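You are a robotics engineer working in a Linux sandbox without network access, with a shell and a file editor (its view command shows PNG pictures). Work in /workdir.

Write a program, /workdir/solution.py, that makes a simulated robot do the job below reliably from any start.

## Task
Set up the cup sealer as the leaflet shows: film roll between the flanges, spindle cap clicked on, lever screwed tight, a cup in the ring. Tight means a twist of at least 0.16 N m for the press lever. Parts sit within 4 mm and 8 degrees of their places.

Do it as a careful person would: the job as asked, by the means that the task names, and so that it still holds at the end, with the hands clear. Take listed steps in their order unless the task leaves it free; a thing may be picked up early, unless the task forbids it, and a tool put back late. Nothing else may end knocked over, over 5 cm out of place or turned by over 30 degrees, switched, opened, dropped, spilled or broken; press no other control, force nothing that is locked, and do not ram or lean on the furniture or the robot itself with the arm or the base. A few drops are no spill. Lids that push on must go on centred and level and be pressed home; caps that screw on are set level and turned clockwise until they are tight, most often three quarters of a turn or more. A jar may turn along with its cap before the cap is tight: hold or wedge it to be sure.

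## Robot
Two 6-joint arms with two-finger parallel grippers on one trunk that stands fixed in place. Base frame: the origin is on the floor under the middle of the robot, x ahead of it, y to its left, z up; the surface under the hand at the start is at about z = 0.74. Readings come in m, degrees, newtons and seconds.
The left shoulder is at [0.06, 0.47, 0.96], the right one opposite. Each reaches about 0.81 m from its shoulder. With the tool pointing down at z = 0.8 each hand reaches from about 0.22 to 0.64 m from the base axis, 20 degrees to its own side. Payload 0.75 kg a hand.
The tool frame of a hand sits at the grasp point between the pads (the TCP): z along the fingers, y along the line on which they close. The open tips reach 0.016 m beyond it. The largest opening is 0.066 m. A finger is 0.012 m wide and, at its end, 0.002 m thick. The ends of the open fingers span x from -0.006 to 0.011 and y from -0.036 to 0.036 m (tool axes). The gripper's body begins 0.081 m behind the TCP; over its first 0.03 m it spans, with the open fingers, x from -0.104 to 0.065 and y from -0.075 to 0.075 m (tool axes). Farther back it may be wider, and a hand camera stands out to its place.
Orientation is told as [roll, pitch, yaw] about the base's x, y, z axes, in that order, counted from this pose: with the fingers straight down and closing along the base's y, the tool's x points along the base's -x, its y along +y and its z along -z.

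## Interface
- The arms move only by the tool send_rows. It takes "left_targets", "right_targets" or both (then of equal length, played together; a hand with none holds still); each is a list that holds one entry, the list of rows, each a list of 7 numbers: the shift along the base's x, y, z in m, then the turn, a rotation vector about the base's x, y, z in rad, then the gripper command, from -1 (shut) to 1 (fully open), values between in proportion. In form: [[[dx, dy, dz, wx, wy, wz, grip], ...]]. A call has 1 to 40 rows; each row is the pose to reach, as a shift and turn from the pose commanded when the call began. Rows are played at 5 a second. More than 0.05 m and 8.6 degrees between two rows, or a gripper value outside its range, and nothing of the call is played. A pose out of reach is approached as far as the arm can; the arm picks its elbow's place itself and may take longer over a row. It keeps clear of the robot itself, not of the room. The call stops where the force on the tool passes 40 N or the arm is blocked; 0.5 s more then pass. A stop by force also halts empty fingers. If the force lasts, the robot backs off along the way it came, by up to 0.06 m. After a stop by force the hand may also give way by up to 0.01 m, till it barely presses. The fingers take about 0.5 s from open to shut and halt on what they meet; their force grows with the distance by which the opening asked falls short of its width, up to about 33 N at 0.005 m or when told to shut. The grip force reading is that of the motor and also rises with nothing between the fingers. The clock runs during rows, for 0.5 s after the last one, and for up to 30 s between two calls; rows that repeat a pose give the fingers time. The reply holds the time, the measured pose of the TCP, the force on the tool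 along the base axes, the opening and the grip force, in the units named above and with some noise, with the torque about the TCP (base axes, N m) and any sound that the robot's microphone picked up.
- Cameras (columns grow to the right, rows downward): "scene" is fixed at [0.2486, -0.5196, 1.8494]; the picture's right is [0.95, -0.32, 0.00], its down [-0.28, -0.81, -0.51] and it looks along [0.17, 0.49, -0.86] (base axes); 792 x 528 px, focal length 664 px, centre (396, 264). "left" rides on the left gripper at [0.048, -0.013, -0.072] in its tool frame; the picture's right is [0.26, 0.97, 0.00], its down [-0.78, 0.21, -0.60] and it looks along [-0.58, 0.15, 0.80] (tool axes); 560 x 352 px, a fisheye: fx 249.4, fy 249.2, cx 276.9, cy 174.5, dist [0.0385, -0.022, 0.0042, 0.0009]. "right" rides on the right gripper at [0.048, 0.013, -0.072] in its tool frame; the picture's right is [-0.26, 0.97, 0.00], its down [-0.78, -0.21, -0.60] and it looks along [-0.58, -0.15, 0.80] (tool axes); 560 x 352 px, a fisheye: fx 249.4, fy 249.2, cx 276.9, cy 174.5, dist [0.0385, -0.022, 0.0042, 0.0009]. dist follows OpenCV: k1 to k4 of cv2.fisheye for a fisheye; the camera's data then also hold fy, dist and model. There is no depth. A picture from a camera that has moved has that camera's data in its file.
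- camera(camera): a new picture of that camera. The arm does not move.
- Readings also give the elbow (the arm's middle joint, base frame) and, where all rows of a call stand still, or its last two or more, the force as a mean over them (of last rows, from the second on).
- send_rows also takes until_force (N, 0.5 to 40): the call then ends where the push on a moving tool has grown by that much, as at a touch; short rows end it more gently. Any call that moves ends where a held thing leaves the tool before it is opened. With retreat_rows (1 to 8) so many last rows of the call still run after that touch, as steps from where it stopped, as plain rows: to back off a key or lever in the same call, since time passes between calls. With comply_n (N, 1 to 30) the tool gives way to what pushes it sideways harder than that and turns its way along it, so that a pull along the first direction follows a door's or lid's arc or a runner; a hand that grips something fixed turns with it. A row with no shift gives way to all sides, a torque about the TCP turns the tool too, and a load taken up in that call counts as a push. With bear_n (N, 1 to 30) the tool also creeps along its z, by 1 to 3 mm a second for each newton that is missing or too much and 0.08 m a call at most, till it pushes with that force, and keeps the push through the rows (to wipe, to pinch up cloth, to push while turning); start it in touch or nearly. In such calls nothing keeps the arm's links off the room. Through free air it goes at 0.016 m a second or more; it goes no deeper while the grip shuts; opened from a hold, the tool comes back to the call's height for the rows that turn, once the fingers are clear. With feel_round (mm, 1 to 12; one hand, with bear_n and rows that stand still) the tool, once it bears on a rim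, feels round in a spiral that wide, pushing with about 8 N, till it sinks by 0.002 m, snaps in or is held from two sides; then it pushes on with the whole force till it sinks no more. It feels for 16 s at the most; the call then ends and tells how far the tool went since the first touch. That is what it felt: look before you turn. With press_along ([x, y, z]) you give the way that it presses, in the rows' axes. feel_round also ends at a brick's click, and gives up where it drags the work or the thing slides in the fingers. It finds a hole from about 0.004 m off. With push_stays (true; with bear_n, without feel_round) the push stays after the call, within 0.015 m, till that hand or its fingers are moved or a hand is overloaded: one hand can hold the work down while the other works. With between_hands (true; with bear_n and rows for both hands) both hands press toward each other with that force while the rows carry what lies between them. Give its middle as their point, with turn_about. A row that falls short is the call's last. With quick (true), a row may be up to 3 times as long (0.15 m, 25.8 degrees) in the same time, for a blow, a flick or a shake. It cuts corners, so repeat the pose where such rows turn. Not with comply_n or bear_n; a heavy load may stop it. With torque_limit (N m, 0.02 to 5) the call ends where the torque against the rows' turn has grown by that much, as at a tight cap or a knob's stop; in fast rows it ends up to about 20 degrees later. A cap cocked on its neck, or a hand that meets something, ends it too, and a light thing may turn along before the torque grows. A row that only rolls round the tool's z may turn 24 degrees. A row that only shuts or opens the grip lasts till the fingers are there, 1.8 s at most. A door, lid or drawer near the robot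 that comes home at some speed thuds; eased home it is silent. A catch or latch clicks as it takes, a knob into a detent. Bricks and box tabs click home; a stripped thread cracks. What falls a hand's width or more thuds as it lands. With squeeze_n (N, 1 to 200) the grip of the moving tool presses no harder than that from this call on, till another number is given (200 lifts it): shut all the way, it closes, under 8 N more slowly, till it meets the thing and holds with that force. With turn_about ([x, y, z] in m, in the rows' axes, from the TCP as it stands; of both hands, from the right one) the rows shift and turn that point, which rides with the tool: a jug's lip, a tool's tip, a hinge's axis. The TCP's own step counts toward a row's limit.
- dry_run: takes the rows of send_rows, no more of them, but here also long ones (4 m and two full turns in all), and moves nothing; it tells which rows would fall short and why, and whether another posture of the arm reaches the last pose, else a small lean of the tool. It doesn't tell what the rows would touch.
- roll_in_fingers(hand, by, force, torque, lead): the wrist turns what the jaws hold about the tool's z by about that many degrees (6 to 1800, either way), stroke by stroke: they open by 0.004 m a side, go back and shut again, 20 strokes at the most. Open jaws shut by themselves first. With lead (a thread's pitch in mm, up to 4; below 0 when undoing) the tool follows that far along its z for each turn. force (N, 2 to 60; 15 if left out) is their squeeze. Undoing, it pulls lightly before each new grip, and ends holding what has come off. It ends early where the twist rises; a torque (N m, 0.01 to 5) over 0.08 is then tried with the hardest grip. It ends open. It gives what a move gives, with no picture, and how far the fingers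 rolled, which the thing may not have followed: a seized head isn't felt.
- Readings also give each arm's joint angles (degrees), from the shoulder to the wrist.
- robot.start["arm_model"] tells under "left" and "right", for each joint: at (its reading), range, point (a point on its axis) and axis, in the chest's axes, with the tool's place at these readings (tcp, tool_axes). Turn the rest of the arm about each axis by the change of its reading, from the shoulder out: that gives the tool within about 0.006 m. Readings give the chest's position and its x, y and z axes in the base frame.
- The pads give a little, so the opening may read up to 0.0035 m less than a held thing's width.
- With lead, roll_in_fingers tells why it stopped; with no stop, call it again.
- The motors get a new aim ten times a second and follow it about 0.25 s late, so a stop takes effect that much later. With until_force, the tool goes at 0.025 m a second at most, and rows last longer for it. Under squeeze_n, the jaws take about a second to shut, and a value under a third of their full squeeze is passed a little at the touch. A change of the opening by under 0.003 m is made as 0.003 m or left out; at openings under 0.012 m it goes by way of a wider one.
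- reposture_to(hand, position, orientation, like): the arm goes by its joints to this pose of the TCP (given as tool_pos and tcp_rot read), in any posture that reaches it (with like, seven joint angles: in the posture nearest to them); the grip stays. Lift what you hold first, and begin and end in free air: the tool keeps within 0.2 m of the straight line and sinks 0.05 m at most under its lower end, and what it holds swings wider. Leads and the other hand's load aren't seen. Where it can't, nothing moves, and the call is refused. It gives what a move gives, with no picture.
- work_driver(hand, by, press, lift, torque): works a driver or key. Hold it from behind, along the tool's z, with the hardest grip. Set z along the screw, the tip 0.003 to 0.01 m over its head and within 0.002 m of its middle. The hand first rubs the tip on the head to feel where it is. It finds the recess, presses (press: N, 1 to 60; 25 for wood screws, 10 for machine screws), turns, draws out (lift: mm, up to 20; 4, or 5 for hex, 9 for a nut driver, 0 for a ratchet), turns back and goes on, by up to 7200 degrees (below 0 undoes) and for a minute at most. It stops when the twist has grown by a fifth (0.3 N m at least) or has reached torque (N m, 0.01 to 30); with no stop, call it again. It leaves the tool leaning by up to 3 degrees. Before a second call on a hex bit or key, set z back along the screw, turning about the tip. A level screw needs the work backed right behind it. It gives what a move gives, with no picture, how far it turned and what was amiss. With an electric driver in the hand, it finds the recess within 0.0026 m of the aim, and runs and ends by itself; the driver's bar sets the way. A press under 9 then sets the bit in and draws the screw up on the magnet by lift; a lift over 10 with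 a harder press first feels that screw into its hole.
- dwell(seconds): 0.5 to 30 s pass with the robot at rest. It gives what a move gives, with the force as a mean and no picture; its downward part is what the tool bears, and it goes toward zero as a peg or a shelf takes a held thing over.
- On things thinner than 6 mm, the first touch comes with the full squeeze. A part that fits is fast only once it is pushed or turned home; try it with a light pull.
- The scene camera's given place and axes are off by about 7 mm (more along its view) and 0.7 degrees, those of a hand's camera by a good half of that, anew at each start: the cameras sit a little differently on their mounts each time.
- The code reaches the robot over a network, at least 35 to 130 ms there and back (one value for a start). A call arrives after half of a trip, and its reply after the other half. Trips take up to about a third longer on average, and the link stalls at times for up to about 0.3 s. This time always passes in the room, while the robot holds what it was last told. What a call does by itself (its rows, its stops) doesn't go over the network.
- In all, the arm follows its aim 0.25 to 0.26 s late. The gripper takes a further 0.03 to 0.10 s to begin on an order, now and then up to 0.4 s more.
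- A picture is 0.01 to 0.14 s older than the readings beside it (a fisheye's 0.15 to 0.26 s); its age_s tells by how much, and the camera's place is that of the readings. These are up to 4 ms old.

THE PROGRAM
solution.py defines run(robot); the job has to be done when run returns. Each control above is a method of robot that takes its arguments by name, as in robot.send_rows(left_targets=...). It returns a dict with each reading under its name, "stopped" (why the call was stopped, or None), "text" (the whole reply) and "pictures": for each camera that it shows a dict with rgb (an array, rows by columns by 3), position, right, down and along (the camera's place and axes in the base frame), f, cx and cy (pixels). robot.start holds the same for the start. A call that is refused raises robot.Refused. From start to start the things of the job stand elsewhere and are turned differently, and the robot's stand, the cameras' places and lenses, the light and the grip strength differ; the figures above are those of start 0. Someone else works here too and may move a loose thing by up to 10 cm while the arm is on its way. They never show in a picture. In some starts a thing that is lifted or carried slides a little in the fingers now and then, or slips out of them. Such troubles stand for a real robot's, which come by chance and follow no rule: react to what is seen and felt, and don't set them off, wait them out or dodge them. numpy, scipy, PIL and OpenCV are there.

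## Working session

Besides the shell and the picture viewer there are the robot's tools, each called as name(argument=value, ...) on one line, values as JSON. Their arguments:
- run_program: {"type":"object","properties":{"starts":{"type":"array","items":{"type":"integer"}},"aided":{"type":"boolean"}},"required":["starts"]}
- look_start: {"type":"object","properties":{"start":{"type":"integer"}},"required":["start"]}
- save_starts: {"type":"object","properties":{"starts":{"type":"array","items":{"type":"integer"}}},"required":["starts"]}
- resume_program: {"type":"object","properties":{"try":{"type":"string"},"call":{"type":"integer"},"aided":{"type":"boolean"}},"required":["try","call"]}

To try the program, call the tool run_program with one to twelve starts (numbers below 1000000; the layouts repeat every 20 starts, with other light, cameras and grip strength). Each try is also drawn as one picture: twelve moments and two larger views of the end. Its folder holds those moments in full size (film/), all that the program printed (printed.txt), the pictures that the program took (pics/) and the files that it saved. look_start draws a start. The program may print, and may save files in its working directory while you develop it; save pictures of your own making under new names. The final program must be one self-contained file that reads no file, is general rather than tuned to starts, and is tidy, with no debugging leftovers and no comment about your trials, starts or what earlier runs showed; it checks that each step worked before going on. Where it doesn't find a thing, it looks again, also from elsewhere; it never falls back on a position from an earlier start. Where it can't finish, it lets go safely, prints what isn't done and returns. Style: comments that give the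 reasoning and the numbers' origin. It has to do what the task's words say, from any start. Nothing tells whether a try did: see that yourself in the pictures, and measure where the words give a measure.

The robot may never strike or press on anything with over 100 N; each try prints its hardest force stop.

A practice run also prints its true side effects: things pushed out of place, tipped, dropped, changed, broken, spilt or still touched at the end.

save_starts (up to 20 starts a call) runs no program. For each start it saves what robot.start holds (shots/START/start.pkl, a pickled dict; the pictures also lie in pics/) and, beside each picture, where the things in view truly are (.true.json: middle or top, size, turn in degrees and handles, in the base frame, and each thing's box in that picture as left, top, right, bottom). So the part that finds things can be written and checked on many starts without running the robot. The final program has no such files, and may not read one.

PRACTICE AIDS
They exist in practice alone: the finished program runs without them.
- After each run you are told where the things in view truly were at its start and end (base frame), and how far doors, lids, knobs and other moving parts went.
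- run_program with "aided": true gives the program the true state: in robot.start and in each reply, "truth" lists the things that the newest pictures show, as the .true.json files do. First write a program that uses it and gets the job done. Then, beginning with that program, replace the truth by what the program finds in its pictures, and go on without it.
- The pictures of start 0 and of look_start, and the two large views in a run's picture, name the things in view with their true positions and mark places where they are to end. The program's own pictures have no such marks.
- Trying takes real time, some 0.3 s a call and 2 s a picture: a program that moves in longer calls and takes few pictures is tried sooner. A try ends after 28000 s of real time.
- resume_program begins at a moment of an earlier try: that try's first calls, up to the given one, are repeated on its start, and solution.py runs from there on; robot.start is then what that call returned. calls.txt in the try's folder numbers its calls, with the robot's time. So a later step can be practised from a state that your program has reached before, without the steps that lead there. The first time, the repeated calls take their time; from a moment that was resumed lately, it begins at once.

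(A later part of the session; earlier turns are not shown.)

```bash
cd /workdir; cat src/l_plan.py src/m_bench.py
```

```text
# ---------------------------------------------------------------- choosing a grip

# What each joint should have to spare. A nearly straight elbow or wrist makes the hand's place unsteady.
SPARE = np.array([10, 10, 22, 10, 14, 10]) * DEG
TIGHTEST = -0.2  # the least comfort with which a part that is already in the fingers is put in
ASTRAY, HOPELESS = -1.2, -5


def comfort(hand, runs, opening, ignore=()):
    """How well an arm manages runs of tool poses: 1 with enough to spare at every joint and 10 mm all round
    (4 mm for the fingers), below 0 not at all."""
    Q = hand.posture(runs)
    rating = np.minimum((np.minimum(Q - LOWEST, HIGHEST - Q) / SPARE).min((-1, -2)), 2.0)
    rating[np.abs(np.diff(Q, axis=-2)).max((-1, -2), initial=0) > 60 * DEG] = -1
    balls = hand_balls(hand.side, opening)
    balls[:FINGER_BALLS, 3] -= 6 * MM
    ignore = (*ignore, *(name for name in hand.room.things if name.startswith(tuple(SENSE))))  # the other arm will make way
    for k in range(Q.shape[-2]):
        good = rating > TIGHTEST
        if good.any():
            rating[good] = np.minimum(rating[good], hand.room.gaps(hand.side, Q[good][:, k], balls, ignore) / 0.01)
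    return rating


def merit(*comforts, cost=0.0):
    """Chiefly the least of some comforts, up to 1; far below 0 where one of them is nil."""
    least = functools.reduce(np.minimum, comforts)
    return np.where(least > 0, np.minimum(least, 1) + 0.05 * sum(comforts) - cost, -9)


def best_index(ratings):
    return np.unravel_index(ratings.argmax(), ratings.shape)


def backed(tools):
    """Runs that lead to these tool poses along the fingers."""
    return tools[..., None, :, :] @ shifts(np.outer((0, 0.3, 0.6, 1), (0, 0, -STAND_OFF)))


def spun(part, poses):
    """The poses at every turn about a round part's axis, along a new first dimension."""
    angles = np.arange(0, 360, 10) * DEG if part.is_round else [0.0]
    return twists(np.outer(angles, (0, 0, 1, 0, 0, 0)))[:, None] @ poses


def rate_picking(hand, part, grips):
    tools = part.pose @ spun(part, grips.poses)
    lifted = shifts(np.outer((0.5, 1), EZ * LIFT)) @ tools[..., None, :, :]
    return np.minimum(comfort(hand, backed(tools), grips.opening), comfort(hand, lifted, grips.width, (part.name,)))


def rate_moving(hand, part, places, in_part, width):
    """For tool poses in the part's frame: the comfort of taking the part through some places and leaving it at the last."""
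    runs = places @ in_part[..., None, :, :]
    return np.minimum(comfort(hand, runs, width, (part.name,)), comfort(hand, backed(runs[..., -1, :, :]), width + 0.008, (part.name,)))


def rate_placing(hand, part, seat, in_part, grips):
    """The comfort of putting the part safely in a seat, for each of the seat's variants along a new first dimension."""
    worths = np.full(len(seat.worths), -1) if grips.in_bore and seat.play else seat.worths  # no room for the spindle
    return np.array([np.minimum(rate_moving(hand, part, hand.calibration.sealer() @ seat.approach(variant), in_part, grips.width), worth)
                     for variant, worth in enumerate(worths)])


def choose_grip(hands, part, seat):
    """The merit, the hand, the family of grips and the tool pose in the part's frame that best serve both picking and
    placing. The merit is under ASTRAY if the grip serves for picking only, and under HOPELESS if there is none."""
    options = [(-9, None, None, None)]
    for hand in hands:
        for grips in part.grips:
            picking = rate_picking(hand, part, grips)
            usable = np.flatnonzero(picking.max(0) > 0)
            if len(usable):
                in_part, picking, costs = spun(part, grips.poses[usable]), picking[:, usable], grips.costs[usable]
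                placing = rate_placing(hand, part, seat, in_part, grips).max((0, 1))
                ratings = np.maximum(merit(picking.max(0), placing, cost=costs), merit(picking.max(0), cost=costs) - 3)
                k = ratings.argmax()
                options.append((ratings[k], hand, grips, in_part[picking[:, k].argmax(), k]))
    return max(options, key=lambda option: option[0])


def choose_handover(giver, seat):
    """How the other hand best takes a held part over: the merit, the giving tool's pose, the family of grips and the taking
    tool's pose in the part's frame. If none of its grips serves for the seat, the part will have to be handed back."""
    part, taker, room, options = giver.held, giver.other, giver.room, [(-9, None, None, None)]
    # The hands meet in front of the sealer, where both reach in many ways.
    tools = twists(np.c_[Rotation.random(5000, random_state=3).as_rotvec(), room.lots.uniform((0.25, -0.2, 0.9), (0.5, 0.25, 1.2), (5000, 3))])
    tools = tools[tools[:, 1, 2] * SENSE[giver.side] > 0]
    tools = tools[room.distance((tools @ part.in_hand)[:, :3] @ (*part.centre, 1), room.own["left"] + room.own["right"]) > 0.07]
    tools = tools[comfort(giver, backed(tools), OPEN, (part.name,)) > 0.9][:250]
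    giving = hand_shape(giver.opening + 0.013)
    for grips in part.grips:
        in_part, balls = spun(part, grips.poses), hand_balls(taker.side, grips.opening)
        serves = rate_placing(taker, part, seat, in_part, grips).max((0, 1)).clip(0, 1)

        def gaps(shape, poses):
            centres = balls[:, :3] @ poses[..., :3, :3].swapaxes(-1, -2) + poses[..., None, :3, 3]
            return (shape.distance(centres.reshape(-1, 3)).reshape(centres.shape[:-1]) - balls[:, 3]).min(-1)

        # The hands keep apart while the one comes and while the other goes.
        held = part.in_hand @ in_part
        apart_by = np.minimum(gaps(giving, backed(held)).min(-1), gaps(giving, shift((0, 0, 0.5 * STAND_OFF)) @ held))
        worth = merit(np.minimum(apart_by / 0.02, 2), np.minimum(1 + gaps(part.shape, in_part[0]) / 0.004, 1), cost=grips.costs - 1.5 * serves)
        best = np.argsort((room.lots.uniform(0, 0.1, worth.shape) - worth).ravel())[:60]
        takers = tools[:, None] @ held.reshape(-1, 4, 4)[best]
        # With each wrist on its own side, the forearms can't cross.
        wrists = (takers[..., 1, 3] - HAND * takers[..., 1, 2]) - (tools[:, 1, 3] - HAND * tools[:, 1, 2])[:, None]
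        ratings = worth.ravel()[best] + merit(comfort(taker, backed(takers), grips.opening, (part.name,)),
                                              np.minimum(wrists * SENSE[giver.side] / 0.1 - 2, 1)) - 1
        i, k = best_index(ratings)
        options.append((ratings[i, k], tools[i], grips, in_part.reshape(-1, 4, 4)[best[k]]))
    return max(options, key=lambda option: option[0])


def choose_slide(hands, part, short):
    """For a part that is `short` of its seat: how near to it the best new grip brings it, the hand, the family
    of grips and the tool pose in the part's frame."""
    options = [(-9, None, None, None, None)]
    for hand in hands:
        for grips in part.grips:
            in_part = spun(part, grips.poses)
            costs = np.broadcast_to(grips.costs, in_part.shape[:2])
            taking = comfort(hand, backed(part.pose @ in_part), grips.opening)
            in_part, costs, taking = in_part[taking > 0], 0.3 * costs[taking > 0], taking[taking > 0]
            costs += 3 * np.maximum(WELL_BENT - 6 * DEG - hand.posture(part.pose @ in_part)[:, 2], 0)
            for end in np.arange(0, max(short - 0.012 * part.is_round, MM), 0.012) if len(taking) else []:
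                places = np.array([hand.calibration.sealer() @ part.seat.short_by(d) for d in np.linspace(short, end, 4)])
                moving = rate_moving(hand, part, places @ spin_of(part, inv(places[0]) @ part.pose), in_part, grips.width)
                ratings = merit(taking, moving, cost=costs + 0.3 * (end > 0) + 0.6 * end / short)
                options.append((ratings.max(), end, hand, grips, in_part[ratings.argmax()]))
    return max(options, key=lambda option: option[0])


def choose_stroke(hands, part):
    """The longest clockwise stroke, up to 100 degrees, with which a hand can turn a standing part by its first family of
    grips: its angle, the hand and the tool pose in the part's frame at which it begins."""
    grips, options = part.grips[0], []
    for hand in hands:
        in_part = spun(part, grips.poses)[::-1]
        tools = part.pose @ in_part
        steps = comfort(hand, np.stack([tools, np.roll(tools, -1, axis=0)], axis=2), grips.opening, (part.name,))
        steps[effort(hand.posture(tools) - hand.posture(np.roll(tools, -1, axis=0))) > 0.15] = -1  # near a wrist flip
        least, elbows = comfort(hand, backed(tools), grips.opening), hand.posture(tools)[..., 2]
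        for count in range(1, 11):
            least = np.minimum(least, np.roll(steps, 1 - count, axis=0))
            elbows = np.minimum(elbows, np.roll(elbows, -1, axis=0))
            # The strain of a tight handle adds to the friction's reading, so the elbow has to be better bent than elsewhere.
            ratings = merit(least, cost=0.2 * grips.costs - 0.35 * math.log(count) + 2 * np.maximum(WELL_BENT + 12 * DEG - elbows, 0))
            options.append((ratings.max(), count * 10 * DEG, hand, in_part[best_index(ratings)]))
    rating, angle, hand, in_part = max(options, key=lambda option: option[0])
    if rating < -1:
        raise Trouble("neither hand can turn the %s" % part.name)
    return angle, hand, in_part


class Poke:
    """A push with a fingertip that brings a part, `short` of its seat, nearer to it. Under the tray the hand's lean
    has to change on the way, so the best start is bred from random ones and then followed as far as it goes."""

    STEP, GAP = 0.008, 0.007

    def __init__(self, hand, part, short):
        self.hand, self.part, self.lots, spread = hand, part, hand.room.lots, part.spread
        self.way = hand.calibration.sealer()[:3, :3] @ part.seat.way
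        turns = twists(np.c_[Rotation.random(9000, random_state=2).as_rotvec(), np.zeros((9000, 3))])
        # Close to the robot only a push from the side fits, and so narrowly that chance would seldom hit on it.
        sideways = [frame(leaning(-EZ, np.cross(EZ, self.way), lean), side * self.way) for lean in range(-72, 73, 4) for side in (-1, 1)]
        turns = np.r_[turns[(turns[:, 2, 2] < 0.1) & (turns[:, :3, 2] @ self.way > 0)], np.repeat(sideways, 16, axis=0)]
        buttons = apply(part.pose, part.buttons)[self.lots.integers(len(part.buttons), size=len(turns))]
        tips = np.outer(self.lots.choice((-0.5, 0.5), len(turns)), (0, spread, 0)) + (3.5 * MM, 0, TIP - 2 * MM)
        for scatter in np.array([8, 4, 2, 1.5]) * DEG:
            tools, costs = self._touching(turns, buttons, tips)
            ratings = np.minimum(comfort(hand, self._along(tools, [0, min(short, self.STEP)]), spread, (part.name,)),
                                 comfort(hand, backed(shift(-self.GAP * self.way) @ tools), spread)).clip(max=1.2) - costs
            best = np.repeat(np.argsort(-ratings)[:40], 12)
            self.rating, self.path = ratings[best[0]], [tools[best[0]]]
            turn, button, tip = turns[best[0]], buttons[best[0]], tips[best[0]]
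            turns, buttons, tips = self._scattered(turns[best], scatter), buttons[best], tips[best]
        self.end = short
        for gone in np.linspace(0, short, math.ceil(short / self.STEP) + 1)[1:]:
            turns = self._scattered(np.tile(turn, (120, 1, 1)), 3 * DEG)
            tools, costs = self._touching(turns, button[None], tip[None])
            tools = self._along(tools, [gone])
            ratings = np.minimum(comfort(hand, tools, spread, (part.name,)), 1.2) - costs - 0.01 * (np.arange(120) > 0)
            if ratings.max() < min(0.4, self.rating - 0.1):
                break
            turn, self.end, self.rating = turns[ratings.argmax()], short - gone, min(self.rating, ratings.max())
            self.path.append(tools[ratings.argmax(), 0])
        self.merit = self.rating - 0.3 * (self.end > 0) - self.end / short if self.rating > 0 and self.end < short else -9

    def _scattered(self, turns, scatter):
        """The turns, all but the first a little changed."""
        changes = self.lots.normal(0, scatter, (len(turns), 6)) * (1, 1, 1, 0, 0, 0)
        changes[0] = 0
        return twists(changes) @ turns

    def _along(self, tools, distances):
        return shifts(np.outer(distances, self.way)) @ tools[:, None]

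    def _touching(self, turns, buttons, tips):
        """The tool poses at which the fingers just touch the part, and their costs: a straight push is best,
        and it has to be the tip that touches."""
        tools, left = shifts(buttons - 0.02 * self.way) @ turns @ shifts(-tips), np.full(len(turns), 0.02)
        balls = hand_balls(self.hand.side, self.part.spread)[:FINGER_BALLS]
        for _ in range(3):
            local = inv(self.part.pose) @ tools
            centres = balls[:, :3] @ local[:, :3, :3].transpose(0, 2, 1) + local[:, None, :3, 3]
            gaps = (self.part.shape.distance(centres.reshape(-1, 3)).reshape(len(tools), -1) - balls[:, 3]).min(1)
            tools[:, :3, 3] += np.outer(gaps, self.way)
            left -= gaps
        return tools, 0.15 * (1 - turns[:, :3, 2] @ self.way) + 100 * np.maximum(left - 0.012, 0)


def spin_of(part, T):
    """The turn about a round part's axis that comes nearest to T."""
    return pose(rot_z(math.atan2(T[1, 0] - T[0, 1], T[0, 0] + T[1, 1]) * part.is_round))


# ---------------------------------------------------------------- looking

class Bench:
    """The two hands and what they know of the table."""

    def __init__(self, robot):
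        self.robot, self.room, self.calibration = robot, Room(), Calibration()
        self.hands = [Hand(robot, side, self.room, self.calibration) for side in ("right", "left")]
        self.hands[0].other, self.hands[1].other = self.hands[::-1]
        self.parts, self.block = make_parts(), make_block()
        self.whim = 0.0  # how much chance has a say in the choice of views, so that a second try differs from the first

    def use(self, hand):
        """One arm works at a time; the other waits."""
        if hand.other.held is None:
            hand.other.park()
        return hand

    def peek(self, hand, postures):
        """A picture from the first of these postures that can be reached, as a list of one view or none."""
        hand.grip = OPEN
        for narrow in (False, True):
            for q in postures[:1] if narrow else postures[:40:8]:
                try:
                    hand.travel(q, narrow=narrow)
                except NoPath:
                    continue
                return [hand.look()]
        return []

    def tour(self, hand):
        """Pictures of the sealer in unlike postures, for the calibration."""
        side, views, used = -SENSE[self.use(hand).side], [], [hand.q]
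        for target, way in (((-0.03, 0, 0.18), (0.5, -0.6 * side, -0.6)), ((0.03, 0.06 * side, 0.2), (0.1, -0.7 * side, -0.7)),
                            ((-0.08, 0, 0.15), (0.4, -0.8 * side, -0.5))):
            Q = viewpoints(hand, apply(self.calibration.sealer(), target), [way], (0.3, 0.36))
            views += self.peek(hand, sorted(Q, key=lambda q: -min(norm(q - u) for u in used)) if views else Q)
            used.append(hand.q)
        return views

    def sweep(self, hand, scatter=0.0):
        """Pictures of the hand's side of the table."""
        places = np.array([(0.34, 0.2), (0.52, 0.22), (0.68, 0.22), (0.66, 0.42), (0.5, 0.42), (0.34, 0.4)])
        places = places * (1, -SENSE[self.use(hand).side]) + (0, self.calibration.sealer()[1, 3])
        return sum((self.overlook(hand, place) for place in self.room.lots.normal(places, scatter)), [])

    def overlook(self, hand, place):
        target, ways = np.array([*place, TABLE + 0.01]), np.array([(0, 0, -1), (0.25, 0, -1), (0.5, 0, -1)])
        hidden = [self.room.hidden(target - 0.34 * way, target[None], self.room.own[hand.side])[0] for way in ways]
        return self.peek(hand, viewpoints(hand, target, ways, (0.34, 0.38), 0.1 * np.arange(3) + hidden))

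    def look_round(self):
        """Each hand's pictures of the sealer and of its side of the table, planned from a picture of the scene."""
        for _ in range(3):
            scene = View(self.robot.camera(camera="scene")["pictures"]["scene"])
            place, share = find_sealer(scene)
            self.calibration.begin(place)
            self.room.things.update(sealer=(SEALER, self.calibration.sealer()), leaflet=(LEAFLET, find_leaflet(scene)))
            self.room.floor = TABLE + 0.21  # until the parts are known, the hands stay above the tallest of them
            try:
                for step in (Hand.look, Hand.park):
                    for hand in self.hands:
                        step(hand)
                if share > 0.35:
                    seen = {hand: self.tour(hand) + self.sweep(hand) for hand in self.hands}
                    if all(any(view.fit for view in views) for views in seen.values()):
                        self.room.floor = TABLE
                        return seen
            except Trouble as trouble:
                print("looking round: %s" % trouble)
        raise Trouble("the sealer can't be found")

    def survey(self):
        """Find every part."""
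        seen = self.look_round()
        for hand, views in seen.items():
            for view in views:
                view.pose = self.calibration.tool(hand.side, view.read[hand.side]) @ hand.mount
                view.doubt = np.diag(Calibration.LEFT_OVER)
        self.room.things["leaflet"] = (LEAFLET, refit_leaflet(seen[self.hands[0]], self.room.things["leaflet"][1]))
        for hand, views in seen.items():
            for view in views:
                view.blockers.update({name: self.room.things[name] for name in ("sealer", "leaflet")})
            hand.wood = wood_tone(views)
            for view in views:
                view.wood = hand.wood
        finder = Finder(sum(seen.values(), []))
        for part in self.parts + [self.block]:
            self.find(finder, part, False)
        inner, _, outer = self.parts[:3]
        # The flanges come lying the way they go on, hubs apart.
        if inner.pose is not None and outer.pose is not None and inner.pose[1, 2] < outer.pose[1, 2]:
            first = inner.pose
            self.record(inner, outer.pose, True)
            self.record(outer, first, True)

    def find(self, finder, part, fallen=True):
        fit = finder.find(part, [p for p in self.parts + [self.block] if p is not part and p.name in self.room.things], fallen)
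        if fit is None:
            return False
        # From afar, the two ends of the roll and of the cap look alike. They come with the roll's mark and the cap's
        # closed end to the right, and a part that has been shifted is taken to point much as it did.
        before = EY if part.pose is None else part.pose[:3, 2]
        self.record(part, part.reversed(fit.pose) if part.ends_alike and fit.pose[:3, 2] @ before < 0 else fit.pose, True)
        for view in finder.views:
            view.blockers[part.name] = (part.shape, part.pose)
        return True

    def search(self, finder, part):
        """Find a part that has fallen or been moved, and anew any other on the table that it may have upset."""
        for other in self.parts[self.parts.index(part) + 1:]:
            if other.pose is not None:
                fit = other.fit(finder.best_views(other, other.pose), other.pose, 3 * MM, 3 * DEG)
                if sum(fit.sizes) > 100 and not fit.believable:
                    self.find(finder, other)
        return self.find(finder, part)

    def find_near(self, part):
        middle, hand = part.middle[:2], self.use(self.nearest(part))
        places = middle + grid((-0.07, 0.07), (-0.07, 0.07))[[0, 1, 3, 2]] + self.room.lots.normal(0, 0.05 * self.whim, (4, 2))
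        views = sum((self.overlook(hand, place) for place in places), [])
        return bool(views) and self.search(Finder(views, middle - 0.25, middle + 0.25), part)

    def find_anywhere(self, part):
        return self.search(Finder(self.sweep(self.hands[0], 0.03) + self.sweep(self.hands[1], 0.03)), part)

    def find_in_seat(self, part):
        """Look all along the part's way into its seat."""
        trial, views = copy.copy(part), []
        places = [self.calibration.sealer() @ part.seat.short_by(d) for d in np.arange(0, part.seat.mouth, 0.008)]
        trial.pose = min(places, key=lambda T: 0 if part.pose is None else apart(T, part.pose)[0])
        for _ in range(2):
            views += self.side_view(self.use(self.nearest(trial)), trial, [unit(trial.middle - view.pose[:3, 3]) for view in views])
        return self.adopt(part, views, places)

    def find_on_sealer(self, part):
        """Look on the tray and on the top. Both are as grey as some parts, so here the edges alone propose places."""
        sealer, places, views = self.calibration.sealer(), [], []
        for hand in self.hands:
            for target, way in (((-0.09, 0, 0.14), (0.5, 0.4, -0.8)), ((0.04, 0, 0.24), (0.4, 0.5, -0.8))):
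                way = np.array(way) * (1, SENSE[hand.side], 1)
                views += self.peek(self.use(hand), viewpoints(hand, apply(sealer, target), [way], (0.3, 0.36)))
        moves = shifts(grid(*[np.arange(-0.08, 0.081, 0.004)] * 2, [0]))
        for x, z in ((-100, TRAY_TOP), (50, BODY_TOP)):
            for lie in part.falls + part.lies[:part.rest is None]:
                found = []
                for spin in part.spins(lie, 6):
                    T = sealer @ upright(x, z) @ pose(rot_z(spin)) @ shift(-apply(lie, part.centre) * (1, 1, 0)) @ lie
                    scores = sum(Outline(view, part.shape, T, (part.name,)).scores(moves, 2, 60) for view in views)
                    found.append((scores.max(), moves[scores.argmax()] @ T))
                places += [T for _, T in sorted(found, key=lambda item: -item[0])[:3]]
        return self.adopt(part, views, places)

    def adopt(self, part, views, places):
        """Record the best fit near any of these places on the sealer, whose own edges bear out a fair share of any shape."""
        fits = [part.fit(views, T, *np.array([4 * MM, 3 * DEG, 3 * MM, 4 * DEG]) * doubt) for T in places if views for doubt in (1, 2.5)]
        fits = [fit for fit in fits if fit.believable and fit.agreement > 0.55]
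        if fits:
            self.record(part, max(fits, key=lambda fit: fit.agreement).pose)
        return bool(fits)

    def tell_way_up(self, part):
        """From above a flat part looks much the same upside down; a picture from the side tells."""
        views = self.side_view(self.use(self.nearest(part)), part, [EZ])
        if views:
            same, other = (part.fit(views, T, 3 * MM, 2.5 * DEG) for T in (part.pose, part.reversed(part.pose)))
            if other.believable and other.share > same.share + 0.02:
                self.record(part, other.pose)

    def nearest(self, part):
        return self.hands[int(part.middle[1] > self.calibration.sealer()[1, 3])]

    def holder(self, part):
        return next((hand for hand in self.hands if hand.held is part), None)

    def record(self, part, T, on_table=False):
        part.pose = T
        self.room.things[part.name] = (part.shape, T)
        if self.holder(part):
            part.in_hand = inv(self.holder(part).tool) @ T
        if on_table and part.on_rest(T):
            self.room.things[part.name + " rest"] = part.its_rest()

    def side_view(self, hand, part, unlike=(), target=None):
        """A close picture that shows much of a part, along a way well apart from the given ones."""
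        target = part.middle if target is None else target
        ways = np.array([(math.cos(a) * math.cos(b), math.sin(a) * math.cos(b), -math.sin(b))
                         for b, count in ((88 * DEG, 1), (62 * DEG, 8), (40 * DEG, 14), (20 * DEG, 18))
                         for a in np.arange(count) * 2 * math.pi / count])
        own = [name for name in self.room.things if name.startswith(hand.side)]
        costs, shown = self.room.lots.uniform(0, self.whim, len(ways)), np.zeros(len(ways))
        for k, way in enumerate(ways):
            eye = target - 0.25 * way
            local = apply(inv(part.pose), eye)
            points, tangents, lengths, _ = (column[::3] for column in part.shape.edges(local))
            lengths = lengths * np.linalg.norm(np.cross(tangents, unit(local - part.centre)), axis=1)
            shown[k] = lengths[part.shape.clear | ~part.shape.hides(local, points)].sum()
            hidden = self.room.hidden(eye, apply(part.pose, points), (*own, part.name)).mean()
            alike = max([0] + [1 - math.sqrt(max(0, 1 - (way @ other) ** 2)) / 0.75 for other in unlike])
            costs[k] += 1.5 * hidden + 1.2 * alike
        costs += 3 * np.maximum(0.5 - shown / shown.max(), 0)  # end-on, a rod shows next to nothing
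        return self.peek(hand, viewpoints(hand, target, ways, (0.18, 0.23, 0.29, 0.36), costs))

    def close_fit(self, hand, part, views):
        """Fit a resting part in views of which the last is the hand's present one. Also gives the pose for that hand's use."""
        fit = part.fit(views, part.pose, 3 * MM, 2.5 * DEG, 2 * MM, 2 * DEG)
        if not fit.believable or fit.supports[-1] < 0.25 * fit.sizes[-1] - 5:
            raise Trouble("the %s is not where it was" % part.name)
        if part.hollow and part.mouth_evidence(views, fit.pose) < -0.25:
            self.record(part, part.reversed(fit.pose))
            raise Trouble("the %s lies the other way round" % part.name)
        self.record(part, fit.pose)
        return hand.tool @ hand.mount @ inv(views[-1].pose) @ fit.seen[-1]
```

```bash
cd /workdir; sed -n 1,240p src/n_job.py
```

```text
# ---------------------------------------------------------------- picking, placing and fastening

NEAR_ENOUGH = 2.5 * MM  # of the 4 mm that the task allows; the pictures measure to about 1.5 mm
TIGHT = 0.16  # N m
ATTEMPTS = 8  # for each part


class Job(Bench):
    """The steps that bring a part from the table into its seat."""

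    # -- picking

    def take(self, hand, part, grips, in_part, views):
        """Grip a part that has just been seen in these views."""
        back = shift((0, 0, -STAND_OFF))
        hand.grip = grips.opening
        self.use(hand).travel(hand.posture(part.pose @ in_part @ back))
        views = views + [hand.look()]
        tool = self.close_fit(hand, part, views) @ in_part
        hand.line(tool @ shift((0, 0, -0.025)))
        hand.settle(tool @ shift((0, 0, -0.025)), along=tool[:3, 2], tolerance=1.5 * MM, tries=2)
        tool = self.close_fit(hand, part, views + [hand.look()]) @ in_part  # it may have been moved meanwhile
        hand.line(tool, 0.03)
        hand.settle(tool, tolerance=1.5 * MM, tries=2)
        hand.shut(grips)
        if not hand.at_width():
            raise Trouble("the fingers closed to %.0f mm on the %s" % (hand.opening / MM, part.name))
        hand.held, hand.other.held, part.in_hand = part, None, inv(in_part)
        part.in_hand[[0, 2], 3] += apply(inv(hand.tool), tool[:3, 3])[[0, 2]]

    def let_go(self, hand):
        """Open the fingers if they are shut on something, and draw them back."""
        if hand.grip == 0 and hand.opening > 0.7 * MM:
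            hand.set_grip(0.0)  # what is still pressed would spring away
            hand.set_grip(min(hand.opening + 0.013, OPEN), 4)
        hand.held = None
        hand.line(hand.tool @ shift((0, 0, -STAND_OFF)), 0.05)

    def check_hold(self, hand, views):
        """Find how the held part sits in the fingers. The pictures are true to the sealer, so what the hand's own
        readings err by is taken up here too."""
        part, tool, carried = hand.held, hand.tool, []
        if not hand.holds():
            raise Trouble("the %s has slipped out of the fingers" % part.name)
        for view in views:
            # The hand may have moved since a picture was taken; the picture moves with it.
            move = tool @ inv(self.calibration.tool(hand.side, view.read[hand.side]))
            carried.append(copy.copy(view))
            carried[-1].pose = move @ view.pose
            carried[-1].blockers = {name: (shape, move @ T) for name, (shape, T) in view.blockers.items()}
        # Flat pads leave it free to slide along them and to turn about the line on which they close.
        fits = [track(carried, part.shape, tool, np.diag([1.5 * DEG, 3 * DEG * slip, 1.5 * DEG, 2.5 * MM * slip, 1.2 * MM, 2.5 * MM * slip]),
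                      part.in_hand, (part.name,)) for slip in (1, 2, 4)]
        fit = fits[np.argmax([fit.agreement - doubt for fit, doubt in zip(fits, (0, 0.04, 0.07))])]
        if fit.agreement < 0.45 or fit.support < 15:
            return False
        part.in_hand = inv(tool) @ fit.pose
        hand.announce()
        return True

    def watch(self, hand, target):
        """Have the idle hand look at the held part from two sides, and then make way."""
        views = [hand.look()]
        for _ in range(2):
            views += self.side_view(hand.other, hand.held, [unit(target - v.pose[:3, 3]) for v in views[1:]], target)
        self.use(hand)
        if not self.check_hold(hand, views):
            raise Trouble("the %s is not in the fingers as it was" % hand.held.name)

    def pick(self, part, seat):
        rating, hand, grips, in_part = choose_grip(self.hands, part, seat)
        if rating > HOPELESS:
            views = self.side_view(self.use(hand), part, [(part.pose @ in_part @ hand.mount)[:3, 2]]) or [hand.look()]
            self.close_fit(hand, part, views)
            rating, hand, grips, in_part = choose_grip([hand], part, seat)
        if rating < HOPELESS:
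            raise Trouble("neither hand can get hold of the %s" % part.name)
        self.take(hand, part, grips, in_part, views)
        part.origin = part.pose
        hand.friction.doubt(0.2 * DEG)
        hand.line(shift(EZ * LIFT) @ hand.tool, 0.04)
        self.check_hold(hand, [hand.look()])
        return hand

    def hand_over(self, giver, seat):
        part, taker = giver.held, giver.other
        rating, tool, grips, in_part = choose_handover(giver, seat)
        if rating < HOPELESS:
            raise Trouble("held like this, the %s can't be handed over" % part.name)
        self.use(giver).travel(giver.posture(tool))
        views = self.side_view(taker, part, [(part.pose @ in_part @ taker.mount)[:3, 2]])
        self.check_hold(giver, [giver.look()] + views)
        self.take(taker, part, grips, in_part, views)
        self.let_go(giver)
        self.check_hold(taker, [taker.look()])
        return taker

    # -- placing

    def put(self, hand, seat):
        """Put the held part in the mouth of a seat; gives the guide along which it goes on."""
        part = hand.held
        for passes in range(4):
            ratings = rate_placing(hand, part, seat, spun(part, inv(part.in_hand)[None]), hand.grips)[..., 0]
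            variant, k = best_index(ratings)
            if ratings[variant, k] > TIGHTEST:
                break
            if passes == 3:
                raise Trouble("held like this, the %s can't be put in" % part.name)
            hand = self.hand_over(hand, seat)
        guide = Guide(hand, seat, spun(part, np.eye(4)[None])[k, 0], variant)
        self.use(hand).travel(hand.posture(shift(self.calibration.sealer()[:3, :3] @ seat.aside) @ guide.tool(seat.mouth + RUN_UP)))
        for attempt in range(3):
            self.watch(hand, apply(part.pose, seat.nose))
            if seat.aside.any():
                hand.line(guide.tool(seat.mouth + RUN_UP), 0.04)
            hand.line(guide.tool(seat.mouth + 0.006), 0.03)
            hand.settle(guide.tool(seat.mouth + 0.006), guide.nose, along=guide.way, tries=4)
            if seat.railed:
                return guide.tuck(0.0)
            if guide.enter() and (not seat.turn or guide.catch_thread()):
                return guide
            hand.line(guide.tool(seat.mouth + RUN_UP), 0.03)
        raise Trouble("the %s doesn't go in" % part.name)

    def set_down(self, hand, seat):
        guide = self.put(hand, seat)
        guide.slide(0.0, 1.0)
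        self.let_go(guide.hand)
        self.record(guide.part, guide.part.pose, True)

    def free_places(self, part, near):
        """For each way in which a part can lie on the bare table, the poses near a given one at which it has room."""
        for lie in part.falls + part.lies * (part.rest is None):
            poses = [on_table(*(apply(near, part.centre)[:2] + (x, y)), yaw) @ lie
                     for x, y, yaw in grid((-0.04, 0, 0.04, 0.08), (-0.04, 0, 0.04), part.spins(lie, 30))]
            points = part.shape.balls[:, :3]
            yield [T for T in poses if min(self.room.distance(apply(T, points) + rise * EZ, (part.name, "furniture"), -1).min()
                                           for rise in (0.008, 0.02)) > 0.015]

    def table_seat(self, places):
        """A seat made of (pose on the table, worth)."""
        places = [(inv(self.calibration.sealer()) @ T, worth) for T, worth in places]
        return Seat(places[0][0], -EZ, 0, others=places[1:])

    def turn_round(self, part):
        """Set a part down again, turned so that a grip serves for putting it in, if one grip can bring that about."""
        trial, places = copy.copy(part), []
        for poses in self.free_places(part, part.pose):
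            found = []
            for trial.pose in poses:
                rating = min(1.0, choose_grip(self.hands, trial, part.entry)[0])
                found.append((trial.pose, rating - 2 * norm((trial.middle - part.middle)[:2])))
            places += sorted((place for place in found if place[1] > 0), key=lambda place: -place[1])[:12]
        seat = self.table_seat(places) if places else None
        if seat and choose_grip(self.hands, part, seat)[0] > ASTRAY:
            self.set_down(self.pick(part, seat), seat)

    def bring(self, part):
        """Take a part from the table and leave it in its seat, or safely on the way into it."""
        hand = self.holder(part)
        if hand is None:
            if choose_grip(self.hands, part, part.entry)[0] < (ASTRAY if part.is_round else 0.3):
                self.turn_round(part)
            hand = self.pick(part, part.entry)
        guide = self.put(hand, part.entry)
        if part.fastening != "thread":
            if part.entry is not part.seat:
                guide = Guide(guide.hand, part.seat, np.eye(4))
            guide.slide(guide.furthest())
        if not self.on_its_way(part):
            raise Trouble("the %s sticks before it is safe to let go" % part.name)
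        self.let_go(guide.hand)

    # -- bringing it home

    def miss(self, part):
        """How far a part is short of its seat, how far aside of the way into it, and by what angle it is tilted."""
        sealer = self.calibration.sealer()
        place, way = sealer @ part.seat.place, sealer[:3, :3] @ part.seat.way
        miss = apply(place, part.centre) - part.middle
        tilt = math.acos(min(1.0, abs(place[:3, 2] @ part.pose[:3, 2]))) if part.is_round else apart(place, part.pose)[1]
        return miss @ way, norm(miss - way * (miss @ way)), tilt

    def on_its_way(self, part):
        """Whether a part is so far into its seat that it stays there when let go."""
        short, aside, tilt = self.miss(part)
        limit = max(part.seat.safe + 0.006, 0 if self.holder(part) else part.seat.mouth - 0.006)
        return -0.012 < short < limit and aside < 0.012 and tilt < 15 * DEG

    def measure(self, hand, part, doubt=1.0):
        """Fit a part that is on its way in the hand's present picture and one from aside; gives these views."""
        views = [hand.look()]
        for _ in range(3):
            views += self.side_view(hand, part, [unit(part.middle - view.pose[:3, 3]) for view in views])
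            fit = part.fit(views, part.pose, *np.array([3 * MM, 3 * DEG, 3 * MM, 3 * DEG]) * doubt)
            if fit.believable:
                self.record(part, fit.pose)
                return views
            doubt = 2.5
        raise Trouble("the %s isn't seen where it was put" % part.name)

    def poke(self, part, short, views):
        """Push a part on with a fingertip."""
        poke = max((Poke(hand, part, short) for hand in self.hands), key=lambda poke: poke.merit)
        if poke.merit < -1:
            raise Trouble("neither hand can push the %s further" % part.name)
        hand, planned = self.use(poke.hand), part.pose
        hand.set_grip(part.spread)
        before, back = shift(-Poke.GAP * poke.way), shift((0, 0, -STAND_OFF))
        hand.travel(hand.posture(before @ poke.path[0] @ back))
        change = shift(apply(self.close_fit(hand, part, views + [hand.look()]), part.centre) - apply(planned, part.centre))
        path = [change @ T for T in poke.path]
        for tool in (between(before @ path[0], before @ path[0] @ back, 0.5), before @ path[0]):
            hand.line(tool, 0.03)
            hand.settle(tool, tolerance=1.5 * MM, tries=2)
        hand.trace([before @ path[0]] + [between(a, b, share) for a, b in zip([before @ path[0]] + path, path) for share in (0.5, 1)], poke.way)
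        if poke.end == 0:
            press_home(hand, part, path[-1], poke.way, (14, 18, 22, 26, 30, 34))
        self.record(part, shift((short - poke.end) * poke.way) @ part.pose)
        hand.set_grip(part.spread)
        hand.trace([before @ T for T in path[::-1]])
        hand.line(before @ path[0] @ back, 0.04)
        return hand

    def slide_on(self, part, short, views):
        """Take a part further by a new grip."""
        rating, end, hand, grips, in_part = choose_slide(self.hands, part, short)
        if rating < -1:
            raise Trouble("neither hand can take the %s further" % part.name)
        self.take(hand, part, grips, in_part, views)
        guide = Guide(hand, part.seat, spin_of(part, inv(self.calibration.sealer() @ part.seat.place) @ part.pose))
        (guide.tuck(guide.short) if part.entry.railed else guide).slide(end)
        self.let_go(hand)
        return hand

    def screw(self, part, short, views):
        """Turn the lever in by strokes from the side, as no hand reaches it from above.
```

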